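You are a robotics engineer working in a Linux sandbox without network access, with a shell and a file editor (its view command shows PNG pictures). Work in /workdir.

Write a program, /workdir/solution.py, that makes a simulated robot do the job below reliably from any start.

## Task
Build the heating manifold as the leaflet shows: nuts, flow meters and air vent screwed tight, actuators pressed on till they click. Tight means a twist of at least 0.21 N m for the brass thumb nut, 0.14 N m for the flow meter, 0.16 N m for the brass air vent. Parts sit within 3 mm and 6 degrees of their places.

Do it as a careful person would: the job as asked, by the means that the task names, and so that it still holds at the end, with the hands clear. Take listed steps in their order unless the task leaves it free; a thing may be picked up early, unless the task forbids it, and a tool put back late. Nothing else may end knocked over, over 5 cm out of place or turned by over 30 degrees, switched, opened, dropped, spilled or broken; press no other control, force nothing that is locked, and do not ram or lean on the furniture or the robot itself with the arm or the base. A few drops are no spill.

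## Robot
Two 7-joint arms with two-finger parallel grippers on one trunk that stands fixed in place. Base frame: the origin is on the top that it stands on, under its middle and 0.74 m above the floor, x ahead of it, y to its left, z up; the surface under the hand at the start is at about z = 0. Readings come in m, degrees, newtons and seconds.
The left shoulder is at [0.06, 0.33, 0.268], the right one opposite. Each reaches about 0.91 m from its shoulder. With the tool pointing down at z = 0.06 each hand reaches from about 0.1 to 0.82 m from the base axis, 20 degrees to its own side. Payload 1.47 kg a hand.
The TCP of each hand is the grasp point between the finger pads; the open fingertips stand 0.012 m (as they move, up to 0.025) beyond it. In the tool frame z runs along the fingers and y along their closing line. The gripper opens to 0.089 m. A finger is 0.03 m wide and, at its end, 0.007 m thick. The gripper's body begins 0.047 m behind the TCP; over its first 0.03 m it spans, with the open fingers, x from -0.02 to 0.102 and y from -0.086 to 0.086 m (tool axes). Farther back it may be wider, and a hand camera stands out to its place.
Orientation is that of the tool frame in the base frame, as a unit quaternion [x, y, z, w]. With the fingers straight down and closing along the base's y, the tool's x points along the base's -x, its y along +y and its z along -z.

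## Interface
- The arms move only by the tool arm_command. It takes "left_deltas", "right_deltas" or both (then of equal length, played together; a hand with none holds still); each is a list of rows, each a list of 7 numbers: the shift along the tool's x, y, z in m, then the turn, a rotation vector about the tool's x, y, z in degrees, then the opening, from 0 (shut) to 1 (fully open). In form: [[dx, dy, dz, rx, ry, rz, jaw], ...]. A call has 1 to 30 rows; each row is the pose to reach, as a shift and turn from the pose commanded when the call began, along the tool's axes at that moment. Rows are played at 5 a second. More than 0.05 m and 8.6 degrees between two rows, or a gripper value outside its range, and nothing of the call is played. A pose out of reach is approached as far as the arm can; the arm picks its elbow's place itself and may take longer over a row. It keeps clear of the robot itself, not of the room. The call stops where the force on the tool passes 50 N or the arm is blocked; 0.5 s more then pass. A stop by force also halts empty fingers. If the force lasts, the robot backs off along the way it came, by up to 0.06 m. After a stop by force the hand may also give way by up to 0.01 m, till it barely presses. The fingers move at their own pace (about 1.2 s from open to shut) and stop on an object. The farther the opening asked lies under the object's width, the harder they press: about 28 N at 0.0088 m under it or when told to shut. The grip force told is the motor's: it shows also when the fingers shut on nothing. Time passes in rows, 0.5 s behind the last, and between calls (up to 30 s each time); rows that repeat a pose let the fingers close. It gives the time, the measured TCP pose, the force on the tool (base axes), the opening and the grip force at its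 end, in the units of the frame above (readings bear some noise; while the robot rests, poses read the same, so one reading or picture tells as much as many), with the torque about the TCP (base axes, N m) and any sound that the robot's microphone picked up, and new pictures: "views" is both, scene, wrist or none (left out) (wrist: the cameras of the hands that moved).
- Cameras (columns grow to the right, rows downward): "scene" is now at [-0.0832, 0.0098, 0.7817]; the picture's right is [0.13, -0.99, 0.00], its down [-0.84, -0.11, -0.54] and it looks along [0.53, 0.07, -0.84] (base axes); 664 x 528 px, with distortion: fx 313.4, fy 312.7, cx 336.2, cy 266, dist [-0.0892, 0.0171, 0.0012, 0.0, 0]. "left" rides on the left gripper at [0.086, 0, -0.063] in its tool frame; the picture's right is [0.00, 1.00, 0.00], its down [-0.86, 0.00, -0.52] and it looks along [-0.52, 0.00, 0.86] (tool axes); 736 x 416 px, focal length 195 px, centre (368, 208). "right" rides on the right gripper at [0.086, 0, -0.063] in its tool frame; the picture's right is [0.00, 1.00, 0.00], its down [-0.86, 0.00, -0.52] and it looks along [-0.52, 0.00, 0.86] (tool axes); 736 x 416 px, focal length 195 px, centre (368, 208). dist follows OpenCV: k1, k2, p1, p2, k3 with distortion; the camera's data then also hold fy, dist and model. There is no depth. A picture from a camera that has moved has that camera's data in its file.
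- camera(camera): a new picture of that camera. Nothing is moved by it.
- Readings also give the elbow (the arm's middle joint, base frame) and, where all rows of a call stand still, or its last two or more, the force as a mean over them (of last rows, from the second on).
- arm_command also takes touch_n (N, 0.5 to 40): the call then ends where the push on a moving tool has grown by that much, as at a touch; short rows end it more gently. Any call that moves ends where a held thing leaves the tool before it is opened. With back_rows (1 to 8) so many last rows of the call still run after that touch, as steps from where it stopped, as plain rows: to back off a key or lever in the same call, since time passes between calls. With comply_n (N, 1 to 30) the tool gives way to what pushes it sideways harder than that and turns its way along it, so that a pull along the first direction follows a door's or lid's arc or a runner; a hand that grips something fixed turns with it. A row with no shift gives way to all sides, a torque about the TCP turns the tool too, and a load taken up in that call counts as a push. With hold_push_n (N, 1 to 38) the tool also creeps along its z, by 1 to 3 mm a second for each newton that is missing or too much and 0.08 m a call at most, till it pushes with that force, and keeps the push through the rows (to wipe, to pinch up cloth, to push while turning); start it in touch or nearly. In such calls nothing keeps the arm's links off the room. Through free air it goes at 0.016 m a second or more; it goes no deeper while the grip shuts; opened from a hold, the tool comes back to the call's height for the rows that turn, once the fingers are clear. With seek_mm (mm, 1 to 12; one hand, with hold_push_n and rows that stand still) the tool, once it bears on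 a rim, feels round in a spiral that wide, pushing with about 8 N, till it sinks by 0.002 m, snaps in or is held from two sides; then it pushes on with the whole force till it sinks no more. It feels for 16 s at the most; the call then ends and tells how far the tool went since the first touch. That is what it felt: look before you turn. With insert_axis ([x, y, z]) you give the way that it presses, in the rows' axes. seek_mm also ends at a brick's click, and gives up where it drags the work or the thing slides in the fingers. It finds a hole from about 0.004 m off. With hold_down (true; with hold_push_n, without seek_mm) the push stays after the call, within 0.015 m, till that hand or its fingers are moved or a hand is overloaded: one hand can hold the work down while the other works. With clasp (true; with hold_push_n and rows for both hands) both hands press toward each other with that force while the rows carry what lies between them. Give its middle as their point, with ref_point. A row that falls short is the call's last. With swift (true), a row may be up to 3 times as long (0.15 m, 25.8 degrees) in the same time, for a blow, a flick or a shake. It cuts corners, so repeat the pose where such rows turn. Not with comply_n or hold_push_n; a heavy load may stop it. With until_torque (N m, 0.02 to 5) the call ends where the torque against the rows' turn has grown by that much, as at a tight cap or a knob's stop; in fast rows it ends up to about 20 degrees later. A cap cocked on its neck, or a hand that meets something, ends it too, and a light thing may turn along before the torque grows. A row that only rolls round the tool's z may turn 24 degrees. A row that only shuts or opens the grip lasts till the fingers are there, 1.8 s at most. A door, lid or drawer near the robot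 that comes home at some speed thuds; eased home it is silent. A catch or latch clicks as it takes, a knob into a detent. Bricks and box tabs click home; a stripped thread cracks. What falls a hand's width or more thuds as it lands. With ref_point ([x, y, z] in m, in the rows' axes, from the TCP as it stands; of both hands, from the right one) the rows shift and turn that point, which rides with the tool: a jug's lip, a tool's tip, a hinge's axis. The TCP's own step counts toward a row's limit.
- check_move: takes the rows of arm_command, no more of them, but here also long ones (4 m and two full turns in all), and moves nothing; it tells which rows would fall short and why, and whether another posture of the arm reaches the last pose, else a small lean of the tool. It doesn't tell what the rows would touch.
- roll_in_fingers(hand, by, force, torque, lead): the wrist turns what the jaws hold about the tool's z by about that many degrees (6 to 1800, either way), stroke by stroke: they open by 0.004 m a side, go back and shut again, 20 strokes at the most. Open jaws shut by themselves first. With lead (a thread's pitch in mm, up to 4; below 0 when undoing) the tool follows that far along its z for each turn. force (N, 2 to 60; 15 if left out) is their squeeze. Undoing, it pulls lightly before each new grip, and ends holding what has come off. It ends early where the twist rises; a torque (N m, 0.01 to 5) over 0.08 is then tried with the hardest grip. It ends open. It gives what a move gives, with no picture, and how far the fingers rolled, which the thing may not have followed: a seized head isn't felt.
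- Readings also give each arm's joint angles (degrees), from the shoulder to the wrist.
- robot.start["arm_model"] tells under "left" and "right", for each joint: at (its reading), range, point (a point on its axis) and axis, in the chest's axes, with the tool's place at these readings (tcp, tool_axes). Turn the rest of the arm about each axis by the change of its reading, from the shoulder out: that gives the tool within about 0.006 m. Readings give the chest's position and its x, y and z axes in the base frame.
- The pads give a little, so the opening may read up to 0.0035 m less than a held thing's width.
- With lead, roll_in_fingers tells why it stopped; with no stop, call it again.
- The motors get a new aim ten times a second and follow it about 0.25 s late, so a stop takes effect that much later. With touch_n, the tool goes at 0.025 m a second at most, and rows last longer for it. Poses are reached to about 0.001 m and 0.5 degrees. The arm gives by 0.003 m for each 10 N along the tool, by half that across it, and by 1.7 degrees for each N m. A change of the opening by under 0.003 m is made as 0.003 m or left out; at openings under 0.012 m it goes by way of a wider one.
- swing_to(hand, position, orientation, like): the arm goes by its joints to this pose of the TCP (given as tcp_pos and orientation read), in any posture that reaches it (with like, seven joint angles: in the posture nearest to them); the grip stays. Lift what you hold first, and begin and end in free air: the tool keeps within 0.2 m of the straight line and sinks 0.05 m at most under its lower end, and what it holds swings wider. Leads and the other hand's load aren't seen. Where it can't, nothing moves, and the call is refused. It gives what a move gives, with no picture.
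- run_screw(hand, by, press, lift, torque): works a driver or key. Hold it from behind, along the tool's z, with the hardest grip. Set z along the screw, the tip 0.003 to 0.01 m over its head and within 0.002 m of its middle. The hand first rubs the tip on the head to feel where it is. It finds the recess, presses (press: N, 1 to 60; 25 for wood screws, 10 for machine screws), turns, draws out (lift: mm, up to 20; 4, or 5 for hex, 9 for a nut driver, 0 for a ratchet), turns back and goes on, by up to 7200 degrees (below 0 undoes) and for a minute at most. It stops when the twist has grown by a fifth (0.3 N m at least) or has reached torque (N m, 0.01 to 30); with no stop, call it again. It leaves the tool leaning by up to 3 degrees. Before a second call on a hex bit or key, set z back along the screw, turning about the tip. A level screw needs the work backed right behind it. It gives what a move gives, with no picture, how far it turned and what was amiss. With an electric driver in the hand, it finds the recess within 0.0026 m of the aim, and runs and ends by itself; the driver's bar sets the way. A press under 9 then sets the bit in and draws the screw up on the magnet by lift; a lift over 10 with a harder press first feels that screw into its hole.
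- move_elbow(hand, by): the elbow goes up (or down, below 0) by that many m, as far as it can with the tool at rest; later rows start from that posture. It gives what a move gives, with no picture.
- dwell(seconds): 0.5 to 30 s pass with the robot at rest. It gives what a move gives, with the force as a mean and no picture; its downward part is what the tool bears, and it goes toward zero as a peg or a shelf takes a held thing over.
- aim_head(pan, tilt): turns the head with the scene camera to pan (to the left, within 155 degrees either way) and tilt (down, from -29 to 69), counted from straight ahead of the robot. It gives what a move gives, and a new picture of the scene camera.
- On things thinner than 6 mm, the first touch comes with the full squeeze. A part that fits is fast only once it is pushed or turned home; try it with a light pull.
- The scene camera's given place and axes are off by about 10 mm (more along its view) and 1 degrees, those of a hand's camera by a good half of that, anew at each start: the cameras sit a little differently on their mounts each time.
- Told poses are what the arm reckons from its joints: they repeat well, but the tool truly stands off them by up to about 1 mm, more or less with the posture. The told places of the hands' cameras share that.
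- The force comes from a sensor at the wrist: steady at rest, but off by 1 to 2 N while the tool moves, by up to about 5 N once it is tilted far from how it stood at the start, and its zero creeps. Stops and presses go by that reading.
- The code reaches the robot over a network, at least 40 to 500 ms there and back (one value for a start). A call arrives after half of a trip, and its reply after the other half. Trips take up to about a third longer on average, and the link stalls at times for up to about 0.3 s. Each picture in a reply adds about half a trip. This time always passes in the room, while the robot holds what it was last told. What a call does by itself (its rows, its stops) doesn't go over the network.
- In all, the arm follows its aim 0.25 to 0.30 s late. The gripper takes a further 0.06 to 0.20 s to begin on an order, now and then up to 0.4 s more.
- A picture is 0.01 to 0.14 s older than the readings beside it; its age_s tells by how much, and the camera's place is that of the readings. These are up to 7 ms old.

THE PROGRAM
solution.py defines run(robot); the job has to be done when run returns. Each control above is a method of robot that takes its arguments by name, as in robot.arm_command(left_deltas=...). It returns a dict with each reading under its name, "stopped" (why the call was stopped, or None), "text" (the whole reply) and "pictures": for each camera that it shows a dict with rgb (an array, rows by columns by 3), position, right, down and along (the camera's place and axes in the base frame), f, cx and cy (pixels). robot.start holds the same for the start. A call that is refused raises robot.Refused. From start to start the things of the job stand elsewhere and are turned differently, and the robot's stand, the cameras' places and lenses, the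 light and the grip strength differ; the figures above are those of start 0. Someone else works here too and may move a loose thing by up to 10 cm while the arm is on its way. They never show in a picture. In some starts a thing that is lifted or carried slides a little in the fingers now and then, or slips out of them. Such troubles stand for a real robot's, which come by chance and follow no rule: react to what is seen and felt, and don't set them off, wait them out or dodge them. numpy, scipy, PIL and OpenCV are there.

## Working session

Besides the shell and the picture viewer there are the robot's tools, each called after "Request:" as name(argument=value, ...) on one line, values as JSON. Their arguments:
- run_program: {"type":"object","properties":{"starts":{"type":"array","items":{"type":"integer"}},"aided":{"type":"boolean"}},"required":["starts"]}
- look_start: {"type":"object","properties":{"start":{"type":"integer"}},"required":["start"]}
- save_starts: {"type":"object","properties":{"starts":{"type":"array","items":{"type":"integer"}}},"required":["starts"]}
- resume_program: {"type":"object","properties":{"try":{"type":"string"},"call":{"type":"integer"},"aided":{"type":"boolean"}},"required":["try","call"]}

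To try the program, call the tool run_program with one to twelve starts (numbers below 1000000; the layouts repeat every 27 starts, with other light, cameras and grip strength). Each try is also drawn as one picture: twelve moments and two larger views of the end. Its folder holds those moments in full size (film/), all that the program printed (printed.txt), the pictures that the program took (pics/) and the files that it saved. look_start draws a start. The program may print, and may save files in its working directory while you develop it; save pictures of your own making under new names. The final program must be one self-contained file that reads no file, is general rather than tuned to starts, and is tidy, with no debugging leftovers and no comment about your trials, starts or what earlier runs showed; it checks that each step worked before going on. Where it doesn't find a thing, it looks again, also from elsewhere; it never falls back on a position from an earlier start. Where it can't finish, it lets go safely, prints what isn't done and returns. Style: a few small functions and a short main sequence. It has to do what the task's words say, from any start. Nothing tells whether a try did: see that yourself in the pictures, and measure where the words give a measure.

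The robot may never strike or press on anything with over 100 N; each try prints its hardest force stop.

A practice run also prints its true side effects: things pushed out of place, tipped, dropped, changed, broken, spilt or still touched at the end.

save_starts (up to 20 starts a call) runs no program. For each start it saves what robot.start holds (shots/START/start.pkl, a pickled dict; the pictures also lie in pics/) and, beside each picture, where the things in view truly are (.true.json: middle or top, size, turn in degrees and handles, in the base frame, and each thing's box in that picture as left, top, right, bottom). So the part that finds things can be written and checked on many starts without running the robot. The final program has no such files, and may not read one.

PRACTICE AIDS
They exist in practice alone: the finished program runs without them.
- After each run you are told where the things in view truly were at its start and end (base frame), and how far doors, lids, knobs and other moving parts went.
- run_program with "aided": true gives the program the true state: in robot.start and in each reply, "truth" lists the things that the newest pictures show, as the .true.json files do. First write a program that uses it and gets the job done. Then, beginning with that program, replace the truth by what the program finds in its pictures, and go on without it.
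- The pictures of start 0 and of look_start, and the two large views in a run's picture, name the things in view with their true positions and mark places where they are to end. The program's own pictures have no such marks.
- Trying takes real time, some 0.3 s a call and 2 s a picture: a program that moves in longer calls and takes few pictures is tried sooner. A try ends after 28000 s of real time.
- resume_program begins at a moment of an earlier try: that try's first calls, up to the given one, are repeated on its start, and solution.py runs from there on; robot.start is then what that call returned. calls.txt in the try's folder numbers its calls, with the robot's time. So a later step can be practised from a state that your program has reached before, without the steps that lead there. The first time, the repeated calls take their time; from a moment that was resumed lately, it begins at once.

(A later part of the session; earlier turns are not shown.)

```bash
cd /workdir; cat dev/p0_head.py dev/p1_shapes.py
```

```text
"""Builds the heating manifold of the leaflet with two arms, guided by the hand cameras."""
import collections
import contextlib
import copy
import functools
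import heapq
import itertools

import cv2
import numpy as np
from scipy.spatial import cKDTree
from scipy.spatial.transform import Rotation

MM = 0.001
X, Y, Z = np.eye(3)
FULL_OPEN = 0.0888


class Trouble(Exception):
    """A step did not work out; whoever catches this looks again and tries anew."""


# ---------------------------------------------------------------- poses

def unit(v):
    return v / (np.linalg.norm(v, axis=-1, keepdims=True) + 1e-12)


def spin(axis, degrees):
    return cv2.Rodrigues(unit(np.asarray(axis, float)) * np.radians(degrees))[0]


def rotvec(R):
    return Rotation.from_matrix(R).as_rotvec()


def angle(a, b):
    return np.degrees(np.arccos(np.clip(unit(a) @ unit(b), -1, 1)))


def turn_onto(a, b):
    """The shortest turn that takes direction a to direction b."""
    axis = np.cross(a, b)
    if np.linalg.norm(axis) < 1e-9:
        axis = np.cross(a, X if abs(unit(a)[0]) < 0.9 else Y)
    return spin(axis, angle(a, b))


class Pose:
    def __init__(self, p=(0, 0, 0), R=np.eye(3)):
        self.p, self.R = np.array(p, float), np.array(R, float)

    def __matmul__(self, other):
        return Pose(self.p + self.R @ other.p, self.R @ other.R)

    def __call__(self, points):
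        return np.asarray(points) @ self.R.T + self.p

    def inv(self):
        return Pose(-self.R.T @ self.p, self.R.T)

    def local(self, points):
        return (np.asarray(points) - self.p) @ self.R

    def shifted(self, by):
        return Pose(self.p + by, self.R)

    def nudged(self, step):
        """Shifted by step[:3] and turned by the rotation vector step[3:], both in its own axes."""
        return self @ Pose(step[:3], cv2.Rodrigues(np.array(step[3:], float))[0])

    def back(self, by):
        return self.shifted(-by * self.axis)

    def step_to(self, other):
        return np.r_[self.local(other.p), rotvec(self.R.T @ other.R)]

    @property
    def axis(self):
        return self.R[:, 2]


def pointing_down(heading, lean=0.0):
    """Tool axes. At heading 0 the camera is on the robot's side; a lean above 0 lowers the camera."""
    return spin(Z, heading) @ spin(Y, -lean).T @ np.diag([-1.0, 1.0, -1.0])


# ---------------------------------------------------------------- shapes (given in mm, kept in m)

class Round:
    """A piece turned about an upright axis; `bore` hollows it and `taper` is its radius at the top."""

    def __init__(self, look, bottom, top, radius, taper=None, bore=0.0, x=0.0, y=0.0):
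        self.look, self.centre = look, np.array([x, y, 0]) * MM
        self.bottom, self.top, self.bore = bottom * MM, top * MM, bore * MM
        self.radii = np.array([radius, taper or radius]) * MM
        self.flat = top - bottom < 0.5

    def circle(self, radius, z, spacing):
        count = max(8, int(2 * np.pi * radius / spacing))
        a = np.arange(count) * 2 * np.pi / count
        out = np.stack([np.cos(a), np.sin(a), 0 * a], 1)
        return self.centre + out * radius + Z * z, out

    def creases(self, spacing):
        rims = [(self.radii[1], self.top)] + [(self.radii[0], self.bottom)] * (not self.flat)
        rims += [(self.bore, z) for _, z in rims if self.bore]
        return [(p, np.cross(Z, out)) for p, out in (self.circle(r, z, spacing) for r, z in rims)]

    def limbs(self, eye, spacing):
        if self.top - self.bottom < 4 * MM:
            return []
        count = max(2, int((self.top - self.bottom) / spacing))
        share = (np.arange(count)[:, None] + 0.5) / count
        dx, dy = (eye - self.centre)[:2]
        half = np.arccos(min(1.0, self.radii[0] / (np.hypot(dx, dy) + 1e-9)))
        found = []
        for a in np.arctan2(dy, dx) + np.array([half, -half]):
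            low, high = (np.array([r * np.cos(a), r * np.sin(a), z]) for r, z in zip(self.radii, (self.bottom, self.top)))
            found.append((self.centre + low + share * (high - low), np.tile(unit(high - low), (count, 1))))
        return found

    def skin(self, spacing):
        found = []
        count = int(np.ceil((self.top - self.bottom) / spacing)) * (not self.flat)
        for share in (np.arange(count) + 0.5) / max(count, 1):
            radius = self.radii @ [1 - share, share]
            p, out = self.circle(radius, self.bottom + share * (self.top - self.bottom), spacing)
            found.append((p, out, 2 * np.pi * radius * (self.top - self.bottom) / count / len(p)))
        for outer, z, way in [(self.radii[1], self.top, Z), (self.radii[0], self.bottom, -Z)][:2 - self.flat]:
            count = int(np.ceil((outer - self.bore) / spacing))
            for radius in self.bore + (np.arange(count) + 0.5) / count * (outer - self.bore):
                p, out = self.circle(radius, z, spacing)
                found.append((p, 0 * out + way, 2 * np.pi * radius * (outer - self.bore) / count / len(p)))
        return found

    def span(self, start, way, radius):
        s = start[:, :2] - self.centre[:2]
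        a, b = (way[:, :2] ** 2).sum(1) + 1e-18, (s * way[:, :2]).sum(1)
        root = np.sqrt(np.maximum(b * b - a * ((s * s).sum(1) - radius ** 2), 0))
        return (-b - root) / a, (-b + root) / a

    def cuts(self, start, way, slack):
        """Which of the segments from start to start + way pass through this piece."""
        if self.flat:
            return np.zeros(len(start), bool)
        enter, leave = self.span(start, way, self.radii.min() - slack)
        t = (np.array([[self.bottom + slack], [self.top - slack]]) - start[:, 2]) / (way[:, 2] + 1e-12)
        enter, leave = np.maximum(np.maximum(enter, t.min(0)), 0), np.minimum(np.minimum(leave, t.max(0)), 1)
        if not self.bore:
            return enter < leave
        inner = self.span(start, way, self.bore + slack)
        return (enter < leave) & ((enter < inner[0]) | (leave > inner[1]))

    def distance(self, points):
        out = np.linalg.norm((points - self.centre)[..., :2], axis=-1) - self.radii.max()
        over = np.abs(points[..., 2] - (self.top + self.bottom) / 2) - (self.top - self.bottom) / 2
        return np.hypot(np.maximum(out, 0), np.maximum(over, 0)) + np.minimum(np.maximum(out, over), 0)


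class Block:
    """A box; one without thickness is a printed patch. Only sharp ones are fitted by their edges."""

    def __init__(self, look, xs, ys, zs, sharp=True):
        self.look, self.sharp = look, sharp
        self.low, self.high = np.sort([xs, ys, zs], axis=1).T * MM
        self.size = self.high - self.low

    def grid(self, axes, spacing):
        """Points spread along the given axes, at both ends of the others."""
        ticks = []
        for k in range(3):
            count = max(1, int(round(self.size[k] / spacing)))
            spread = self.low[k] + (np.arange(count) + 0.5) / count * self.size[k]
            ticks.append(spread if k in axes else np.unique([self.low[k], self.high[k]]))
        return np.stack(np.meshgrid(*ticks), -1).reshape(-1, 3)

    def creases(self, spacing):
        lines = [(self.grid([k], spacing), k) for k in range(3) if self.size[k] > 2.5 * MM and self.sharp]
        return [(p, 0 * p + np.eye(3)[k]) for p, k in lines]

    def limbs(self, eye, spacing):
        return []

    def skin(self, spacing):
        found = []
        for k in range(3):
            across = [j for j in range(3) if j != k]
            if self.size[across].min() > 0:
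                p = self.grid(across, spacing)
                side = np.sign(p[:, [k]] - (self.low + self.high)[k] / 2) if self.size[k] else np.sign(p[:, [k]])
                found.append((p, side * np.eye(3)[k], self.size[across].prod() * (1 + bool(self.size[k])) / len(p)))
        return found

    def cuts(self, start, way, slack):
        if self.size.min() <= 2 * slack:
            return np.zeros(len(start), bool)
        t = (np.array([self.low + slack, self.high - slack])[:, None] - start) / (way + 1e-12)
        return np.maximum(t.min(0).max(1), 0) < np.minimum(t.max(0).min(1), 1)

    def distance(self, points):
        out = np.abs(points - (self.low + self.high) / 2) - self.size / 2
        return np.linalg.norm(np.maximum(out, 0), axis=-1) + np.minimum(out.max(-1), 0)


class Shape:
    """Pieces in one frame; a later piece covers the skin of an earlier one."""

    def __init__(self, *pieces, spacing=3.0):
        self.pieces, self.spacing = pieces, spacing * MM
        self.creases = [line for piece in pieces for line in piece.creases(self.spacing)]
        points, normals, areas, looks = [], [], [], []
        for k, piece in enumerate(pieces):
            for p, n, area in piece.skin(1.4 * self.spacing):
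                bare = np.ones(len(p), bool)
                for j, other in enumerate(pieces):
                    if j != k:
                        bare &= other.distance(p + n * 0.3 * MM * (j < k)) > 0.1 * MM * (j > k)
                points.append(p[bare])
                normals.append(n[bare])
                areas += [area] * bare.sum()
                looks += [piece.look] * bare.sum()
        self.points, self.normals = np.vstack(points), np.vstack(normals)
        self.areas, self.looks = np.array(areas), np.array(looks)
        self.corners = np.vstack([self.points] + [p for p, _ in self.creases])
        self.middle = (self.corners.min(0) + self.corners.max(0)) / 2
        self.reach = np.linalg.norm(self.corners - self.middle, axis=1).max()

    def hides(self, points, eye, slack=0.3 * MM):
        return np.any([piece.cuts(points, eye - points, slack) for piece in self.pieces if piece.look != "clear"], 0)

    def distance(self, points):
        return np.min([piece.distance(points) for piece in self.pieces], 0)

    def upper_side(self, pose):
        """The skin that shows from above in this pose: its points, their shares of it, and their looks."""
        shares = self.areas * (self.normals @ pose.R[2])
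        shown = (shares > 0.3 * self.areas) & ~self.hides(self.points, pose.local(Z))
        return pose(self.points[shown]), shares[shown] / shares[shown].sum(), self.looks[shown]

    def outline(self, eye):
        """Points and directions of the edges that show from the eye."""
        lines = self.creases + [line for piece in self.pieces for line in piece.limbs(eye, self.spacing)]
        points, tangents = (np.vstack(part) for part in zip(*lines))
        shown = ~self.hides(points, eye)
        return points[shown], tangents[shown]


def bar_shape(colour):
    """Along x lies the bar, with the thermometer well at +x; z points up from its axis."""
    pieces = [Block("steel", (-142, 142), (-16, 16), (-12, 12)), Block("steel", (-142, 142), (-12, 12), (-16, 16)),
              Block("steel", (-142, 142), (-14.3, 14.3), (-14.3, 14.3), sharp=False),
              Round("brass", 16, 37, 9, bore=4, x=WELL), Round("brass", 16, 19, 14, x=VENT_PORT)]
    pieces.append(Round("brass", 19, 28, 6.5, x=VENT_PORT) if colour == "red" else Round("brass", 19, 25, 9, x=VENT_PORT))
    for x in PORTS:
        pieces += [Round("brass", -38, -16, 10, x=x), Round("brass", 16, 19, 14, x=x)]
        pieces.append(Round("brass", 19, 31, 8, x=x) if colour == "red" else Round("brass", 19, 31, 12.5, x=x))
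    for s in (-1, 1):
        pieces += [Block("brass", (142 * s, 155 * s), (-14, 14), (-12, 12), sharp=False),
                   Block(colour, (-70, 70), (16 * s, 16 * s), (-6, 6)),
                   Block(colour, (105 * s, 109 * s), (-13, 13), (16.3, 16.3))]
        pieces += [Block(colour, (105 * s, 109 * s), (y, y), (-12, 12)) for y in (-16.3, 16.3)]
    return Shape(*pieces, spacing=5)


def base_shape():
    """The origin is the middle of the plate's top."""
    pieces = [Block("plate", (-85, 85), (-150, 150), (-6, 0))]
    for s, colour in ((1, "red"), (-1, "blue")):
        pieces += [Block(colour, (69 * s, 81 * s), (-70, 70), (0.2, 0.2)), Block(colour, (7 * s, 21 * s), (-25, 25), (0.2, 0.2)),
                   Block("steel", (-71, 71), (78 * s, 98 * s), (0, 31), sharp=False), Round("steel", 31, 90, 3, y=STUD * s)]
        pieces += [Block("steel", (x, x + 6), (78 * s, 98 * s), (31, 50), sharp=False) for x in (-67.5, -28.5, 22.5, 61.5)]
    return Shape(*pieces, spacing=5)


def thermometer_shape(colour):
    return Shape(Round("steel", 0, 21, 3.5), Round(colour, 21, 31, 18), Round("white", 31, 31, 15.2))


def fingertip(opening):
    """How far the fingertips stand beyond the TCP: they swing on 55 mm links."""
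    return np.sqrt(0.055 ** 2 - (opening / 2 - 0.009) ** 2) - 0.030


@functools.cache
def hand_shape(width, opening):
    """The hand with its camera, and the room that its fingers sweep between the two openings."""
    tip, inner, outer = fingertip(width) / MM, width / 2 / MM, opening / 2 / MM
    pieces = [Block("white", (-34, 34), (-54, 54), (-100, -47)), Round("white", -240, -100, 45)]
    for s in (-1, 1):
        pieces += [Block("black", (-half, half), (s * inner, s * (outer + thick)), (tip - far, tip - near))
                   for half, thick, near, far in ((15, 7, 0, 14), (15, 12, 14, 42), (16, 22, 42, 56), (12, 36, 56, 66), (12, 50, 66, 85))]
    return Shape(*pieces, Block("clear", (34, 102), (-30, 30), (-90, -47)), spacing=6)


def fixtures_shape():
    """What is fixed to the bench around the base: rests for the bars, pegs for the thermometers, and a label."""
    rests = [Block("wood", (x - 8, x + 8), (y - 28, y + 28), (-6, 20)) for x in (-88, 88) for y in (244, 334)]
    pegs = [Round("wood", -6, 20, 11, x=70, y=y) for y in (-292, -362)]
    return Shape(*rests, *pegs, Block("white", (265, 305), (-410, -245), (-7, -5)))


PORTS, WELL, VENT_PORT, STUD, BAR_OFFSET = (-50, 0, 50), 127, -127, 88, 45
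MAT_TOP, PLATE_TOP = 0.009, 0.015
SHAPES = {
    "base": base_shape(),
    "stripes": Shape(*(piece for piece in base_shape().pieces if piece.look in ("red", "blue"))),
    "fixtures": fixtures_shape(),
    "leaflet": Shape(Block("white", (0, 150), (-214, 214), (-10, 305)), spacing=8),
    "robot": Shape(Round("black", 0, 400, 32), Round("black", 0, 12, 55), *(Round("white", 0, top, radius, x=60, y=y)
                   for y in (-330, 330) for top, radius in ((12, 66), (330, 50))),
                   *(Block("white", (-40, 20), (y - 30, y + 30), (0, 70)) for y in (-330, 330)), spacing=8),
    "red bar": bar_shape("red"),
    "blue bar": bar_shape("blue"),
    "strap": Shape(Block("steel", (-66, 66), (-10, 10), (0, 10)), Block("steel", (-66, -62), (-10, 10), (-5, 0), False),
                   Block("steel", (62, 66), (-10, 10), (-5, 0), False), Round("black", 10, 10, 4)),
    "nut": Shape(Round("brass", 0, 5.5, 7), Round("brass", 5.5, 14, 14), Round("black", 14, 14, 2.5)),
    "meter": Shape(Round("brass", 0, 15, 12.5), Round("black", 15, 27, 9.5), Round("clear", 27, 62, 7)),
    "collar": Shape(Round("red", 0, 13, 15.3, bore=9.8)),
    "vent": Shape(Round("brass", 0, 14, 11.5), Round("brass", 14, 47, 15), Round("black", 47, 56, 4.2)),
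    "actuator": Shape(Round("grey", 0, 8.2, 17.8), Round("white", 8.2, 31, 21), Round("grey", 31, 34.2, 21), Round("white", 34.2, 45.5, 21),
                      Round("white", 45.5, 50, 21, 17), Round("blue", 50, 51, 9.2)),
    "red thermometer": thermometer_shape("red"),
    "blue thermometer": thermometer_shape("blue"),
}

PARTS = {"red bar": 1, "blue bar": 1, "strap": 2, "nut": 2, "meter": 3, "collar": 3, "vent": 1, "actuator": 3,
         "red thermometer": 1, "blue thermometer": 1}
BARS = ("red bar", "blue bar")
ROUND = set(PARTS) - {*BARS, "strap"}

# The ways in which a thing can rest, each with the headings that look different.
UPRIGHT, AROUND, LEANING = (np.eye(3), [0]), range(0, 360, 20), 35
RESTS = {"base": [UPRIGHT], "strap": [(np.eye(3), range(0, 180, 6))],
         "nut": [UPRIGHT, (spin(Y, LEANING), AROUND[::2])], "collar": [UPRIGHT, (spin(Y, LEANING), AROUND[::2])],
         "meter": [UPRIGHT, (spin(Y, 97), AROUND)], "vent": [UPRIGHT, (spin(Y, 90), AROUND)],
         "actuator": [UPRIGHT, (spin(Y, 90), AROUND)]}
for colour in ("red", "blue"):
    RESTS[colour + " bar"] = [(spin(X, roll), range(0, 360, 5)) for roll in (0, 90, -90)]
    RESTS[colour + " thermometer"] = [UPRIGHT, (spin(Y, 53), AROUND[::2]), (spin(Y, 180), [0])]

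# Further ways in which a part may lie once it has been dropped.
UPSIDE_DOWN, ON_EDGE = (spin(Y, 180), [0]), (spin(Y, 90), AROUND[::2])
TUMBLED = {"nut": [UPSIDE_DOWN, ON_EDGE], "collar": [ON_EDGE], "actuator": [UPSIDE_DOWN],
           "strap": [(spin(X, roll), range(0, span, 6)) for roll, span in ((90, 360), (180, 180))]}


# ---------------------------------------------------------------- the leaflet

Seat = collections.namedtuple("Seat", "kind support x y z turn", defaults=[0])
LEAFLET = [
    [Seat("red bar", "base", 45, 0, 46, -90), Seat("blue bar", "base", -45, 0, 46, -90)],
    [Seat("strap", "base", 0, y, 62.5) for y in (STUD, -STUD)],
    [Seat("nut", "base", 0, y, 72.5) for y in (STUD, -STUD)],
    [Seat("meter", "red bar", x, 0, 20) for x in PORTS],
    [Seat("collar", "red bar", x, 0, 34.5) for x in PORTS],
    [Seat("vent", "red bar", VENT_PORT, 0, 20)],
    [Seat("actuator", "blue bar", x, 0, 20) for x in PORTS],
    [Seat(colour + " thermometer", colour + " bar", WELL, 0, 18) for colour in ("red", "blue")],
]

# How a part goes on: the heights (mm) over its final place at which it meets the rim of its seat and at which it
# rests once it has slid on; for a thread, the pitch (mm) and the twist (N m) that counts as tight.
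Joint = collections.namedtuple("Joint", "rim rest pitch tight", defaults=[0, 0, 0])
JOINTS = {"red bar": Joint(20), "blue bar": Joint(20), "strap": Joint(25.5), "nut": Joint(15.5, 5.5, 1.0, 0.21),
          "meter": Joint(10, 5, 1.5, 0.14), "collar": Joint(48), "vent": Joint(10, 5, 1.5, 0.16), "actuator": Joint(10, 2),
          "red thermometer": Joint(19), "blue thermometer": Joint(19)}
```

```bash
cd /workdir; cat dev/p2_see.py
```

```text
# ---------------------------------------------------------------- pictures

CAMERA = Pose([0.086, 0, -0.063], np.array([[0, 1, 0], [-0.8557, 0, -0.5175], [-0.5175, 0, 0.8557]]).T)
MAT_TINT = np.array([-0.3, 0.21, 0.0])

# Each look is a mixture over log(red / green), log(green / blue) and log(brightness / that of the mat):
# share, three means, three spreads.
LOOKS = {
    "mat": [(0.8, -0.3, 0.21, 0.0, 0.06, 0.05, 0.2), (0.2, -0.25, 0.2, -0.5, 0.1, 0.08, 0.4)],
    "wood": [(0.8, 0.28, 0.47, 0.55, 0.05, 0.08, 0.25), (0.2, 0.28, 0.45, 0.0, 0.08, 0.12, 0.4)],
    "red": [(1.0, 1.0, 0.1, -0.2, 0.35, 0.2, 0.5)],
    "blue": [(1.0, -0.5, -0.5, 0.1, 0.25, 0.2, 0.5)],
    "brass": [(0.85, 0.3, 0.9, 0.1, 0.15, 0.35, 0.7), (0.15, 0.05, 0.3, 1.1, 0.08, 0.2, 0.3)],
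    "white": [(1.0, 0.07, 0.09, 0.9, 0.06, 0.07, 0.35)],
    "grey": [(1.0, 0.03, 0.03, 0.3, 0.07, 0.08, 0.6)],
    "steel": [(1.0, 0.03, 0.03, 0.4, 0.08, 0.1, 0.6)],
    "black": [(1.0, 0.05, 0.1, -0.7, 0.15, 0.15, 0.45)],
    "clear": [(1.0, 0.05, 0.1, -0.1, 0.2, 0.15, 0.45)],
    "plate": [(1.0, -0.04, -0.07, 0.1, 0.05, 0.05, 0.3)],
}
TINT_LOW, TINT_STEP, TINT_BINS = np.array([-1.2, -1.2, -2.0]), np.array([0.04, 0.04, 0.125]), (80, 80, 32)


def evidence_table():
    """For each tint and look: the log odds of that look against the bare bench. The last row says nothing."""
    tints = TINT_LOW + TINT_STEP * (np.indices(TINT_BINS).reshape(3, -1).T + 0.5)
    odds = {}
    for look, blobs in LOOKS.items():
        odds[look] = 0.004 + sum(share * np.exp(-0.5 * (((tints - blob[:3]) / blob[3:]) ** 2).sum(1)) / np.prod(blob[3:]) / 15.75
                                 for share, *blob in blobs)
    bench = 0.45 * (odds["mat"] + odds["wood"]) + 0.1 * np.mean(list(odds.values()), 0)
    table = np.clip(np.log(np.array(list(odds.values())) / bench), -2.5, 2.0).T
    return np.vstack([table, np.zeros(len(LOOKS))]).astype(np.float32)


EVIDENCE = evidence_table()


def sample(image, uv):
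    flat = np.ascontiguousarray(uv.reshape(-1, 2), np.float32)
    count = len(flat)
    flat = np.resize(flat, (count // 1024 + 1, 1024, 2))
    values = cv2.remap(image, flat, None, cv2.INTER_LINEAR, borderMode=cv2.BORDER_REPLICATE)
    return values.reshape(-1, *image.shape[2:])[:count].reshape(*uv.shape[:-1], *image.shape[2:])


def balanced_tints(rgb):
    """Each pixel's tint, with the colour cast and the exposure taken from the mat."""
    logs = np.log(cv2.GaussianBlur(rgb.astype(np.float32), (0, 0), 0.7) + 4)
    tints = logs @ np.array([[1, 0, 1 / 3], [-1, 1, 1 / 3], [0, -1, 1 / 3]], np.float32)
    mat = tints[(np.abs(tints[..., :2] - MAT_TINT[:2]) < 0.15).all(-1)]
    return tints - (np.median(mat, axis=0) - MAT_TINT if len(mat) > 3000 else [0, 0, 4.25])


class Thing:
    def __init__(self, kind, pose, shape=None):
        self.kind, self.shape, self.pose = kind, shape or SHAPES[kind], pose
        self.mounted = False

    @property
    def middle(self):
        return self.pose(self.shape.middle)

    @property
    def corners(self):
        return self.pose(self.shape.corners)

    def distance(self, points):
        return self.shape.distance(self.pose.local(points))

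    def at(self, pose):
        return Thing(self.kind, pose, self.shape)

    def moved(self, turn=np.eye(3), shift=0.0):
        """The thing turned about its middle and shifted."""
        return self.at(Pose(self.middle + shift + turn @ (self.pose.p - self.middle), turn @ self.pose.R))

    def hides(self, points, eye, slack=0.3 * MM):
        points, eye = self.pose.local(points), self.pose.local(eye)
        near = np.linalg.norm(np.cross(self.shape.middle - eye, unit(points - eye)), axis=1) < self.shape.reach + 3 * MM
        if near.any():
            near[near] = self.shape.hides(points[near], eye, slack)
        return near


def edge_field(tones):
    """For each pixel, how clearly an edge peaks there, as a vector at twice the angle of its normal (length to 127)."""
    gx, gy = (cv2.Sobel(tones, -1, k, 1 - k, scale=0.25) for k in (1, 0))
    xx, yy, xy = (cv2.GaussianBlur(product.sum(-1), (0, 0), 0.6) for product in (gx * gx, gy * gy, gx * gy))
    peak = cv2.dilate(xx + yy, np.ones((3, 3))) + 0.06 ** 2
    return (127 * np.stack([xx - yy, 2 * xy], -1) / peak[..., None]).astype(np.int8)


class Picture:
    """A hand camera's picture; `mount` is how the camera truly sits, from where it is told to be."""

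    def __init__(self, data, opening, mount):
        axes = np.array([data["right"], data["down"], data["along"]]).T
        self.told = Pose(data["position"], Rotation.from_matrix(axes).as_matrix())
        self.tool, self.camera = self.told @ CAMERA.inv(), self.told @ mount
        self.focal, self.centre = data["f"], np.array([data["cx"], data["cy"]]) - 0.5
        self.rgb, self.size = data["rgb"], np.array(data["rgb"].shape[1::-1])
        self.field = edge_field(self.tones(self.rgb))
        bins = ((balanced_tints(self.rgb) - TINT_LOW) / TINT_STEP).astype(int)
        self.tints = np.ravel_multi_index(np.moveaxis(bins, -1, 0), TINT_BINS, mode="clip").astype(np.int32)
        self.hand = Thing("hand", self.tool, hand_shape(round(opening, 3), round(opening, 3)))
        self.background = np.zeros(self.tints.shape, np.float32)

    @staticmethod
    def tones(rgb):
        """Colours on a scale where a change of hue counts for more than one of brightness."""
        logs = np.log(rgb.astype(np.float32) + 25)
        return logs - 0.72 * logs.mean(-1, keepdims=True)

    def project(self, points, camera=None):
        q = (camera or self.camera).local(points)
        return self.centre + self.focal * q[..., :2] / np.maximum(q[..., 2:], 1e-3)

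    def rays(self, uv):
        q = (np.asarray(uv) - self.centre) / self.focal
        return unit(np.concatenate([q, np.ones_like(q[..., :1])], -1) @ self.camera.R.T)

    def shows(self, points, others=()):
        """Which points are in the picture and behind neither the hand nor one of the other things."""
        uv = self.project(points)
        shown = ((uv > 3) & (uv < self.size - 4)).all(-1)
        low = shown & (uv[:, 1] > 215)
        if low.any():
            shown[low] = ~self.hand.hides(points[low], self.camera.p, -MM)
        for other in others:
            shown &= ~other.hides(points, self.camera.p)
        return shown

    def unexplained(self, known):
        """The tints, blanked where the hand or a known thing is seen."""
        uv = np.stack(np.meshgrid(*(np.arange(1.5, side, 4) for side in self.size)), -1)
        shown = self.shows(self.camera.p + self.rays(uv.reshape(-1, 2)), known).reshape(uv.shape[:2])
        return np.where(shown.repeat(4, 0).repeat(4, 1)[:self.size[1], :self.size[0]], self.tints, -1)

    def explain(self, things):
        """Notes how well each pixel agrees with these things, as that much of its colour speaks for nothing that lies on them."""
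        masks = {look: np.zeros(self.tints.shape, np.uint8) for look in LOOKS}
        for thing in things:
            points = thing.pose(thing.shape.points)
            shown = self.shows(points, things)
            radii = 1.2 * thing.shape.spacing * self.focal / self.camera.local(points[shown])[:, 2] + 1
            for uv, radius, look in zip(self.project(points[shown]), radii, thing.shape.looks[shown]):
                cv2.circle(masks[look], np.rint(uv).astype(int).tolist(), int(radius), 1, -1)
        self.background = np.maximum(0, (EVIDENCE[self.tints] * np.stack(list(masks.values()), -1)).max(-1))

    def lookup(self, image, points):
        u, v = np.moveaxis(np.clip(np.rint(self.project(points)), 0, self.size - 1).astype(int), -1, 0)
        return image[v, u]

    def outline(self, thing, others=()):
        """The thing's edges that show: their points in its frame, and their places and normals in the picture."""
        points, tangents = thing.shape.outline(thing.pose.local(self.camera.p))
        uv = self.project(thing.pose(points))
        along = self.project(thing.pose(points + tangents * MM)) - uv
        length = np.linalg.norm(along, axis=1)
        keep = self.shows(thing.pose(points), others) & (length > 0.25 * length.max(initial=0))
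        return points[keep], uv[keep], unit(along[keep][:, ::-1] * [1, -1])

    def edges_near(self, uv, normals, span):
        """For each place, how far along its normal the best edge lies, and how clear that edge is (0 to 1)."""
        steps = np.arange(-span - 1, span + 1.01, 0.5)
        lines = uv[:, None] + steps[:, None] * normals[:, None]
        sideways = normals[:, None, ::-1] * [1, -1]
        profile = self.tones(np.mean([sample(self.rgb, lines + k * sideways) for k in (-1, 0, 1)], 0))
        slope = np.linalg.norm(profile[:, 2:] - profile[:, :-2], axis=-1)
        before, here, after = slope[:, :-2], slope[:, 1:-1], slope[:, 2:]
        merit = (here >= before) * (here > after) * here / (here + 0.06) * np.exp(-(steps[2:-2] / span) ** 2)
        rows, best = np.arange(len(uv)), merit.argmax(1)
        a, b, c = before[rows, best], here[rows, best], after[rows, best]
        offset = steps[2:-2][best] + 0.25 * np.clip((a - c) / (a - 2 * b + c - 1e-9), -1, 1)
        return offset, (merit.max(1, initial=0) > 0) * b * b / (b * b + 0.04 ** 2)

    def edge_match(self, thing, others, span):
        """The thing's edge points, with the places, normals and clearness of the nearest edges in the picture."""
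        points, uv, normals = self.outline(thing, others)
        offset, weight = self.edges_near(uv, normals, span)
        return points, uv + normals * offset[:, None], normals, weight

    def misses(self, match, pose, camera=None):
        points, uv, normals, _ = match
        return ((self.project(pose(points), camera) - uv) * normals).sum(1)

    def agreement(self, thing, others, turns, shifts):
        """For each turn about its middle and shift of the thing: colour evidence, pixels covered, edge evidence, edge length."""
        shape, eye, middle = thing.shape, thing.pose.local(self.camera.p), thing.middle
        moved = lambda points: (points - middle) @ turns.transpose(0, 2, 1) + (middle + shifts)[:, None]
        way = eye - shape.points
        pixels = shape.areas * (unit(way) * shape.normals).sum(1) * self.focal ** 2 / (way * way).sum(1)
        shown = pixels > 0
        shown[shown] = ~shape.hides(shape.points[shown], eye)
        points = thing.pose(shape.points[shown])
        pixels = pixels[shown] * self.shows(points, others)
        own = self.shows(points + 0.1 * unit(points - self.camera.p), [other for other in others if other.kind in PARTS and not other.mounted])
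        colours = EVIDENCE[self.lookup(self.tints, moved(points)), [list(LOOKS).index(look) for look in shape.looks[shown]]]
        colours = np.maximum(colours - self.lookup(self.background, moved(points)), -2.5)
        points, _, normals = self.outline(thing, others)
        nx, ny = normals.T
        edges = (self.lookup(self.field, moved(thing.pose(points))) * np.c_[nx * nx - ny * ny, 2 * nx * ny]).sum((1, 2)) / 127
        spacing = shape.spacing * self.focal / np.linalg.norm(eye - shape.middle)
        return np.array(np.broadcast_arrays(np.where(own, colours, np.minimum(colours, 0)) @ pixels, pixels.sum(), edges * spacing, len(points) * spacing))


# ---------------------------------------------------------------- fitting shapes to pictures

def robust_step(misses, weights, x, leeway, span):
    """One Gauss-Newton step on the misses (pixels); `leeway` is how far each parameter may plausibly be from 0."""
    now = misses(x)
    J = np.stack([(misses(x + step) - now) / 1e-5 for step in np.eye(len(x)) * 1e-5], 1)
    stiffness, step = np.diag(2.0 / np.asarray(leeway, float) ** 2), 0 * x
    for scale in (0.6 * span, 0.3 * span, 0.3 * span, 0.25 * span):
        w = weights / (1 + ((now + J @ step) / scale) ** 2) ** 2
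        step = np.linalg.solve(J.T @ (J * w[:, None]) + stiffness, -J.T @ (w * now) - stiffness @ x)
    return x + step


def align(things, pictures, others, pivot, leeway, spans, focus=np.inf):
    """The motion about the pivot that lays the things' edges on those of the pictures; edges within the focus count most."""
    x = np.zeros(6)
    motion = lambda y: pivot.nudged(y) @ pivot.inv()
    for span in spans:
        moved = [thing.at(motion(x) @ thing.pose) for thing in things]
        matches = [(picture, thing, picture.edge_match(now, [*others, *(other for other in moved if other is not now)], span))
                   for picture in pictures for thing, now in zip(things, moved)]
        misses = lambda y: np.concatenate([picture.misses(match, motion(y) @ thing.pose) for picture, thing, match in matches])
        weights = [match[-1] / (1 + (np.linalg.norm(thing.pose(match[0]) - pivot.p, axis=1) / focus) ** 2) for _, thing, match in matches]
        x = robust_step(misses, np.concatenate(weights), x, leeway, span)
    return motion(x)


def fit(thing, pictures, others=(), leeway=(0.008, 0.008, 0.004, 0.3, 0.3, 0.3), spans=(4, 3, 3, 2, 2), axes=np.eye(3)):
    """The thing, shifted along and turned about the given axes till its edges lie on those of the pictures."""
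    return thing.at(align([thing], pictures, others, Pose(thing.middle, axes), leeway, spans) @ thing.pose)


def likeness(thing, pictures, others=(), turns=np.eye(3)[None], shifts=np.zeros((1, 3))):
    """How well the colours (-2.5 to 2) and the edges (-1 to 1) of the pictures agree with the thing."""
    colours, pixels, edges, length = sum(picture.agreement(thing, others, turns, shifts) for picture in pictures)
    return colours / (pixels + 30), edges / (length + 15)


def settle(thing, pictures, others, spread, axes=np.eye(3), shares=(1.0, 0.8, 0.55, 0.35)):
    """The thing, moved to the best pose nearby by trying many at a time in a narrowing spread."""
    dice = np.random.default_rng(0)
    for share in shares:
        steps = dice.normal(size=(150, 6)) * spread * share
        steps = np.c_[steps[:, :3] @ axes.T, steps[:, 3:] @ axes.T]
        colours, edges = likeness(thing, pictures, others, Rotation.from_rotvec(steps[:, 3:]).as_matrix(), steps[:, :3])
        step = steps[np.argsort(colours + 2 * edges)[-4:]].mean(0)
        thing = thing.moved(Rotation.from_rotvec(step[3:]).as_matrix(), step[:3])
    return thing


def best_views(thing, pictures, others=(), count=3):
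    points = thing.pose(thing.shape.points[::len(thing.shape.points) // 20])
    worth = [picture.shows(points, others).mean() / max(np.linalg.norm(picture.camera.p - thing.middle), 1.3 * thing.shape.reach) ** 3
             for picture in pictures]
    return [pictures[k] for k in np.argsort(worth)[::-1][:count] if worth[k] > 0.15 * max(worth) or worth[k] == max(worth)]


def rough_base(picture):
    """Where the base seems to stand in one picture, whose camera may sit well off its told place."""
    guesses = Survey([picture], [], (0.15, -0.35), (0.68, 0.35), lambda grid: [(MAT_TOP, True)]).candidates("base", RESTS["base"], 1)
    if not guesses:
        raise Trouble("the base is not in view")
    shifts = np.stack(np.meshgrid(*[np.arange(-30, 31, 5) * MM] * 3), -1).reshape(-1, 3)
    stripes = Thing("stripes", guesses[0].pose)
    best = np.argsort(likeness(stripes, [picture], [], np.eye(3)[None], shifts)[0])[-3:]
    fits = [fit(settle(guesses[0].moved(shift=shift), [picture], [], [0.003] * 3 + [0.008] * 3), [picture],
                leeway=[0.02] * 3 + [0.03] * 3, spans=(4, 3, 2, 2)) for shift in shifts[best]]
    return max(fits, key=lambda base: likeness(base, [picture])[1][0])


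def calibrate(pictures):
    """The camera's mount and the base's pose, from pictures of the base taken from several sides."""
    alone = [rough_base(picture) for picture in pictures]
    matches = [(picture, picture.edge_match(base, [], 2)) for picture, base in zip(pictures, alone)]
    base = Pose([*np.mean([thing.pose.p for thing in alone], 0)[:2], PLATE_TOP])
    misses = lambda y: np.concatenate([picture.misses(match, base.nudged(y[6:]), picture.told.nudged(y[:6])) for picture, match in matches])
    weights, x = np.concatenate([match[-1] for _, match in matches]), np.zeros(12)
    for span in (40, 10, 3, 2, 2):
        x = robust_step(misses, weights, x, [0.006] * 3 + [0.01] * 3 + [0.03, 0.03, 1e-4, 1e-4, 1e-4, 0.02], span)
    return Pose().nudged(x[:6]), base.nudged(x[6:]), np.median(np.abs(misses(x)))


# ---------------------------------------------------------------- finding things

class Survey:
    """The colour evidence of several pictures, gathered on level grids over a patch of the bench.

    `floors` gives, for the grid, the heights on which things may rest, each with the cells where that is so.
    """
    LEVEL = 6 * MM

    def __init__(self, pictures, known, low, high, floors, cell=3 * MM):
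        self.cell = cell
        self.views = [(picture, picture.unexplained(known)) for picture in pictures]
        self.grid = np.stack(np.meshgrid(*(np.arange(a, b, self.cell) for a, b in zip(low, high)), 0.0, indexing="ij"), -1)[:, :, 0]
        self.floors, self.levels = floors(self.grid), {}

    def level(self, k):
        if k not in self.levels:
            points = self.grid + Z * k * self.LEVEL
            total, weights = np.zeros((*points.shape[:2], len(LOOKS)), np.float32), 1.0
            for picture, tints in self.views:
                seen, way = picture.lookup(tints, points), picture.camera.p - points
                weight = ((seen >= 0) * way[..., 2] ** 2 / (way * way).sum(-1) ** 2.5).astype(np.float32)[..., None]
                evidence = np.maximum(EVIDENCE[seen] - picture.lookup(picture.background, points)[..., None], -2.5)
                total, weights = total + weight * evidence, weights + weight
            self.levels[k] = np.ascontiguousarray(np.moveaxis(total / weights, -1, 0))
        return self.levels[k]

    def scores(self, shape, pose):
        """For each cell, the evidence for the shape's upper side, less that for more of the same around it."""
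        points, shares, looks = shape.upper_side(pose)
        around = np.vstack([points[::3] + (5 * MM + 1.4 * shape.spacing) * way for way in (X, Y, -X, -Y)])
        bare = shape.distance(pose.local(around)) > 5.5 * MM
        looks = np.array([list(LOOKS).index(look) for look in looks])
        points, looks = np.vstack([points, around[bare]]), np.r_[looks, np.tile(looks[::3], 4)[bare]]
        shares = np.r_[shares, np.full(bare.sum(), -0.6 / max(bare.sum(), 1))]
        cells, which = np.unique(np.c_[np.rint(points / [self.cell, self.cell, self.LEVEL]).astype(int), looks], axis=0, return_inverse=True)
        rows, columns = self.grid.shape[:2]
        total = np.zeros((rows, columns), np.float32)
        for (i, j, k, look), share in zip(cells, np.bincount(which.ravel(), shares).astype(np.float32)):
            if abs(i) < rows and abs(j) < columns:
                total[max(-i, 0):rows - max(i, 0), max(-j, 0):columns - max(j, 0)] += \
                    share * self.level(k)[look, max(i, 0):rows + min(i, 0), max(j, 0):columns + min(j, 0)]
        return total

    def candidates(self, kind, rests, count):
        """The likeliest places of a thing of this kind, in each of the given ways to rest."""
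        shape, found = SHAPES[kind], []
        for rest, headings in rests:
            best, choice, poses = np.full(self.grid.shape[:2], -9.0), np.zeros(self.grid.shape[:2], int), {}
            for n, (heading, (z, cells)) in enumerate(itertools.product(headings, self.floors)):
                R = spin(Z, heading) @ rest
                poses[n] = Pose(Z * (z - (shape.corners @ R[2]).min()) - R @ shape.middle * [1, 1, 0], R)
                scores = np.where(cells, self.scores(shape, poses[n]), -9.0)
                choice[scores > best], best = n, np.maximum(best, scores)
            peaks = np.argwhere((best == cv2.dilate(best, np.ones((5, 5)))) & (best > 0.5))
            for i, j in sorted(peaks, key=lambda cell: -best[tuple(cell)])[:count]:
                found.append((best[i, j], Thing(kind, poses[choice[i, j]].shifted(self.grid[i, j]))))
        return [thing for _, thing in sorted(found, key=lambda item: -item[0])]


def merit(thing, pictures, others):
    colour, edges = likeness(thing, pictures, others)
    limits = [] if thing.kind in BARS else [11 * edges[0] - 2.2, 6 * colour[0] - 1.5]
    return min([colour[0] + 3 * edges[0] - 1.2 - 0.5 * (thing.kind in BARS)] + limits) * thing.shape.areas.sum() ** 0.5


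def at_rest(thing, ground):
    """The thing laid down in the nearest of the ways it can rest on level ground."""
    up = thing.pose.R[2]
    facing = spin(Z, np.degrees(np.arctan2(up[1], -up[0])) * -(thing.kind in ROUND))
    rests = [facing @ rest[2] for rest, _ in RESTS[thing.kind] + TUMBLED.get(thing.kind, []) if abs(angle(rest[2], Z) - LEANING) > 1]
    laid = thing.moved(turn_onto(thing.pose.R @ max(rests, key=up.dot), Z))
    corners = laid.corners
    return laid.moved(shift=Z * (ground(corners) - corners[:, 2]).max())


def polished(guess, views, known, ground):
    """The guess fitted to the views. A thing that lies may be turned another way; one that has nothing to lean on rests level."""
    judge = lambda thing: merit(thing, views, known)
    spread, axes, starts = np.r_[0.003, 0.003, 0.002, np.array([0.005, 0.005, 0.007]) / guess.shape.reach], np.eye(3), [guess]
    if guess.kind not in ROUND:
        spread, axes = np.array([0.003, 0.003, 0.002, 0.03, 0.025, 0.035]), guess.pose.R
        starts += [guess.moved(spin(axes[:, 0], roll)) for roll in (-22, -11, 11, 22) if guess.kind in BARS]
    elif abs(guess.pose.axis[2]) < 0.5:
        turns = range(0, 360, 45) if guess.kind in ("actuator", "vent") else (0, 180)
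        starts = [settle(guess.moved(spin(Z, turn)), views[:2], known, spread * [1, 1, 0.5, 0.3, 0.3, 1], shares=(1.0, 0.7)) for turn in turns]
        starts = sorted(starts, key=judge)[-2:]
    free = max((fit(settle(start, views, known, spread, axes), views, known, spans=(3, 2, 2)) for start in starts), key=judge)
    level, propped = at_rest(free, ground), any(other.distance(free.corners).min() < 3 * MM for other in known)
    level = level.moved(shift=Z * propped * max(0.0, free.middle[2] - level.middle[2]))
    level = fit(level, views, known, (0.008, 0.008, 0.003 if propped else 0.0005, 0.003, 0.003, 0.3), (3, 2, 2))
    doubt = 0.08 if propped or np.ptp(ground(free.corners)) else 0.3
    return level if judge(level) > judge(free) - doubt * abs(judge(free)) else free


def identified(bar, pictures, known):
    """The bar with the colour and the direction that the pictures bear out best."""
    options = [Thing(kind, bar.pose @ Pose(R=spin(Z, turn))) for kind in BARS for turn in (0, 180)]
    return max(options, key=lambda option: np.ravel(likeness(option, pictures, known)) @ [1, 2])


def find(wanted, survey, pictures, known, ground, tumbled):
    """The best explanation of the survey's pictures by at most so many things of each kind."""
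    trials, found = [], []
    for kind, count in wanted.items():
        for guess in survey.candidates(kind, RESTS[kind] + TUMBLED.get(kind, []) * tumbled, count + 1):
            near = [other for other in known if other.distance(guess.middle) < guess.shape.reach + 0.12]
            views = best_views(guess, pictures, near)
            if likeness(guess, views, near)[0][0] > -0.2:
                thing = polished(guess, views, near, ground)
                thing = identified(thing, pictures, known) if kind in BARS else thing
                trials.append((merit(thing, views, known), thing, views))
    while trials:
        trials.sort(key=lambda trial: trial[0])
        before, thing, views = trials.pop()
        if before < 0:
            break
        if np.mean(np.min([other.distance(thing.corners) for other in known + found], 0) < -MM) > 0.15:
            continue
        now = merit(thing, views, known + found)
        if now < before - 1e-3:
            trials.append((now, thing, views))
        elif sum(other.kind == thing.kind for other in found) < wanted.get(thing.kind, 0):
            found.append(thing)
    return found
```

```bash
cd /workdir; cat dev/p3_arm.py
```

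```text
# ---------------------------------------------------------------- arms

MARGINS = np.array([8, 8, 8, 5.5, 8, 8, 8])

# Points of the hand and wrist, each with the distance that the robot keeps it from its post, its columns and its shoulders.
KEEP_OFF = np.array([[0, 27, 15, 73, 99, 0], [0, -27, 15, 73, 99, 0], [0, 45, -23, 80, 109, 0], [0, -45, -23, 80, 109, 0],
                     [89, 0, -70, 56, 85, 0], [0, 0, -130, 94, 121, 190], [0, 0, -180, 94, 121, 196], [0, 0, -250, 75, 100, 175]]) * MM


def clear_of_robot(tool):
    x, y, z = tool(KEEP_OFF[:, :3]).T
    aside = np.hypot(x - 0.06, np.abs(y) - 0.33)
    return (np.c_[np.hypot(x, y), aside, np.hypot(aside, np.maximum(0.268 - z, 0))] > KEEP_OFF[:, 3:]).all()


class Kinematics:
    def __init__(self, start, side):
        model, chest = start["arm_model"][side], np.array(start["chest position"])
        self.zero, self.limits = np.array(model["at"]), np.array(model["range"])
        self.points, self.axes = np.array(model["point"]) + chest, unit(np.array(model["axis"]))
        self.tool = Pose(model["tcp"] + chest, Rotation.from_matrix(np.array(model["tool_axes"]).T).as_matrix())

    def forward(self, joints):
        """The tool's pose, and a point and the axis of each joint."""
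        R, t, points, axes = np.eye(3), np.zeros(3), [], []
        for point, axis, by in zip(self.points, self.axes, np.radians(joints - self.zero)):
            points.append(R @ point + t)
            axes.append(R @ axis)
            M = cv2.Rodrigues(axis * by)[0]
            t, R = t + R @ (point - M @ point), R @ M
        return Pose(t, R) @ self.tool, np.array(points), np.array(axes)

    def solve(self, pose, joints):
        """Joint angles near the given ones, elbow up, that reach the pose; None if there are none."""
        for k in range(40):
            tool, points, axes = self.forward(joints)
            error = np.r_[pose.p - tool.p, 0.2 * rotvec(pose.R @ tool.R.T)]
            if k > 8 and np.linalg.norm(error) < 2e-4:
                return joints
            J = np.vstack([np.cross(axes, tool.p - points).T, 0.2 * axes.T])
            inverse = J.T @ np.linalg.inv(J @ J.T + 1e-4 * np.eye(6))
            upright = -0.5 * np.radians(joints[2]) * np.eye(7)[2] * (k < 8)
            step = inverse @ (error - J @ upright) + upright
            step *= min(1.0, 0.5 / (np.abs(step).max() + 1e-9))
            joints = np.clip(joints + np.degrees(step), self.limits[:, 0] + MARGINS, self.limits[:, 1] - MARGINS)
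        return None

    def wrist(self, pose):
        """About where the wrist's middle stands from the shoulder: behind the tool and a little to the robot's side."""
        behind = pose.p - 0.246 * pose.axis - self.points[0]
        across = np.array([-behind[1], behind[0], 0])
        return behind - 0.076 * unit(np.cross(pose.axis, across))

    def within_reach(self, pose):
        wrist = self.wrist(pose)
        return 0.145 < np.linalg.norm(wrist) < 0.63 and wrist[:2] @ (pose.p - self.points[0])[:2] > 0

    def eased(self, pose):
        """The pose, shifted level till the arm is neither cramped nor stretched."""
        x, y, z = self.wrist(pose)
        level = np.clip(np.hypot(x, y), *np.sqrt(np.maximum(np.array([0.19, 0.6]) ** 2 - z * z, 0)))
        return pose.shifted(unit(np.array([x, y, 0])) * (level - np.hypot(x, y)))

    def postures(self, pose):
        """The postures, with the elbow up if may be, that reach the pose."""
        wrist = pose.p - 0.25 * pose.axis - self.points[0]
        swivel = np.degrees(np.arctan2(wrist[1], wrist[0])) * np.sign(self.axes[0, 2])
        found = []
        for roll in (-110.0, 0.0, 110.0):
            joints = self.solve(pose, np.array([swivel, 0, 0, 110, 0, 75, roll]))
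            if joints is not None and all(np.abs(joints - other).max() > 20 for other in found):
                found.append(joints)
        return found

    @staticmethod
    def plain(joints):
        return abs(joints[2]) < 45 and abs(joints[4]) < 125 and joints[5] > 5


class Arm:
    def __init__(self, robot, side):
        self.robot, self.side, self.sign = robot, side, 1 if side == "left" else -1
        self.kinematics = Kinematics(robot.start, side)
        self.mount, self.opening = Pose(), FULL_OPEN
        self.held, self.grasp, self.held_width, self.hanging = None, None, 0.0, Z
        self.snaps, self.failed = 0, []
        self.home = Pose([0.16, 0.55 * self.sign, 0.3], pointing_down(180))
        self.take_stock()

    def call(self, control, **arguments):
        try:
            self.reply = getattr(self.robot, control)(**arguments)
        except self.robot.Refused as refusal:
            raise Trouble(f"{control} was refused: {refusal}")
        value = lambda name: np.array(self.reply[f"{self.side}_{name}"], float)
        self.pose = Pose(value("tcp_pos"), Rotation.from_quat(value("orientation")).as_matrix())
        self.joints, self.force, self.width = value("joint angles"), value("ft_force"), float(value("grip_width"))
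        self.snaps += any(sound in self.reply.get("heard", "") for sound in ("snap", "click"))
        if self.held and self.width < self.held_width - 4 * MM:
            kind, self.aim, self.held_width = self.held.kind, self.pose, self.width
            self.held = self.held if self.width > self.opening + 2.5 * MM else None
            raise Trouble(f"the {kind} slipped")
        return self.reply["stopped"]

    def look(self):
        return Picture(self.robot.camera(camera=self.side)["pictures"][self.side], self.width, self.mount)

    def play(self, poses, **options):
        """Plays the poses as rows; returns why it stopped early, or None."""
        while poses:
            batch, poses = poses[:30], poses[30:]
            steps = [self.aim.step_to(pose) for pose in batch]
            rows = [[*s[:3].tolist(), *np.degrees(s[3:]).tolist(), self.opening / FULL_OPEN] for s in steps]
            stopped = self.call("arm_command", **{f"{self.side}_deltas": rows}, **options)
            off = batch[-1].step_to(self.pose)
            if stopped or "hold_push_n" in options or np.linalg.norm(off[:3]) > 5 * MM or np.linalg.norm(off[3:]) > 0.06:
                self.aim = self.pose
                return stopped or (None if "hold_push_n" in options else "it fell short")
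            self.aim = batch[-1].nudged(0.3 * off)
        return None

    def line(self, goal, step=0.04, start=None):
        start = start or self.aim
        turn = rotvec(start.R.T @ goal.R)
        count = int(max(np.linalg.norm(goal.p - start.p) / step, np.degrees(np.linalg.norm(turn)) / 8)) + 1
        return [Pose(start.p + (goal.p - start.p) * k / count, start.R @ cv2.Rodrigues(turn * k / count)[0])
                for k in range(1, count + 1)]

    def follow(self, path):
        if why := self.play(path + path[-1:]):
            self.failed.append(path[-1])
            raise Trouble(f"the {self.side} arm was held up: {why}")

    def move(self, goal, step=0.03):
        self.follow(self.line(goal, step))

    def rise(self, by):
        """Goes straight up by so much, or as far as it can."""
        self.play(self.line(self.aim.shifted(Z * by), 0.01))

    def feel(self, goal, force, step=0.004):
        """Goes slowly towards the goal till something pushes back; returns how far short of it that was."""
        self.play(self.line(goal, step) + [goal], touch_n=force)
        return np.linalg.norm(goal.p - self.pose.p)

    def grip(self, opening):
        self.opening = float(np.clip(opening, 0, FULL_OPEN))
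        self.play([self.aim])

    def let_go(self, spare=0.012, rise=0.06):
        """Opens the fingers by so much and draws back along them."""
        self.held = None
        self.grip(self.width + spare)
        self.play(self.line(self.aim.back(rise), 0.02))

    def parked(self):
        return np.linalg.norm(self.aim.p - self.home.p) < 0.02

    def take_stock(self):
        """Finds out where the hand stands, and whether it still holds its part."""
        self.call("dwell", seconds=0.5)
        self.aim = self.pose

    def effort(self, pose):
        """A rough cost of working at this pose: far over on the other side, turned a long way, or where it failed before."""
        failures = sum(np.linalg.norm(pose.p - old.p) < 0.03 and (pose.R * old.R).sum() > 2.85 for old in self.failed)
        return 100 * max(0.0, 0.05 - self.sign * pose.p[1]) + 4 * np.linalg.norm(rotvec(self.aim.R.T @ pose.R)) + 60 * failures

    def strain(self, pose, back=0.0):
        """The cost of working near the end of the wrist's turn, at the pose and so far behind it; None if out of reach."""
        if not (clear_of_robot(pose) and clear_of_robot(pose.back(back))):
            return None
        pairs = [(joints, self.kinematics.solve(pose.back(back), joints)) for joints in filter(Kinematics.plain, self.kinematics.postures(pose))]
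        return min((1.5 * max(0, abs(near[6]) - 145, abs(far[6]) - 145) for near, far in pairs if far is not None), default=None)

    def followable(self, poses, joints):
        """How many of the poses the arm can follow from these joint angles on, and its angles then."""
        for count, pose in enumerate(poses):
            if (further := self.kinematics.solve(pose, joints)) is None or not clear_of_robot(pose):
                return count, joints
            joints = further
        return len(poses), joints

    def turning(self, poses, begin, end):
        """A path through the poses' places on which the tool turns as it would if the joints went evenly from begin to end."""
        places, path = np.array([pose.p for pose in poses]), poses[:1]
        count = int(max(np.abs(end - begin).max() / 7, len(poses) - 1))
        for share in np.arange(1, count) / count:
            place = [np.interp(share, np.linspace(0, 1, len(places)), column) for column in places.T]
            R = self.kinematics.forward(begin + (end - begin) * share)[0].R
            path += self.line(self.kinematics.eased(Pose(place, R)), 0.045, path[-1])
        return path[1:] + self.line(poses[-1], 0.045, path[-1])

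    def through(self, *stops):
        return [stops[0]] + [pose for a, b in zip(stops, stops[1:]) if np.linalg.norm(a.p - b.p) > MM for pose in self.line(b, start=a)]

    def route(self, goal):
        """The corners of the way to the goal; a long way or a wide turn is made where the arm is neither cramped nor stretched."""
        if np.linalg.norm(self.aim.p - goal.p) < 0.15 and np.linalg.norm(rotvec(self.aim.R.T @ goal.R)) < 0.6:
            return [self.aim, self.aim, goal, goal]
        roomy = lambda pose: Pose([max(pose.p[0], 0.3), self.sign * max(self.sign * pose.p[1], -0.15), pose.p[2]], pose.R)
        return [self.aim, roomy(self.aim), roomy(goal), goal]

    def legs(self, goal, height):
        """The way to the goal in three legs (up and out, across, down), and the joint angles at the end of the second."""
        postures = self.kinematics.postures(goal)
        if not postures:
            self.failed.append(goal)
            raise Trouble(f"out of the {self.side} arm's reach")
        joints = min(postures, key=lambda other: (not Kinematics.plain(other), np.abs(other - self.joints).max()))
        up, first, last, over = (pose.shifted(Z * max(0, height - pose.p[2])) for pose in self.route(goal))
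        leaving, arriving = self.through(self.aim, up, first), self.through(goal, over, last)
        (out, begin), (back, end) = self.followable(leaving[1:], self.joints), self.followable(arriving[1:], joints)
        crossing = leaving[out:] + self.through(first, last)[1:-1] + arriving[back:][::-1]
        return leaving[1:out + 1], self.turning(crossing, begin, end), arriving[:back][::-1], end

    def travel(self, goal, height):
        """Rises to the height, crosses over, and comes down. If the arm gets stuck on the way, it swings over by its joints."""
        if abs(self.joints[2]) > 50 and abs(self.joints[1]) > 15:
            self.call("move_elbow", hand=self.side, by=0.2)
        out, across, down, _ = self.legs(goal, height)
        if len(across) < 8:
            return self.follow(out + across + down)
        if self.play(out + across + across[-1:]):
            note("STUCK", self.side, self.pose.p / MM, self.joints, "for", goal.p / MM)
            self.rise(0.06)
            _, across, down, end = self.legs(goal, max(height, 0.15) + 0.06)
            self.call("swing_to", hand=self.side, position=across[-1].p.tolist(), like=end.tolist(),
                      orientation=Rotation.from_matrix(across[-1].R).as_quat().tolist())
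            self.aim = self.pose
            down = self.line(across[-1]) + down
        if down:
            self.follow(down)
```

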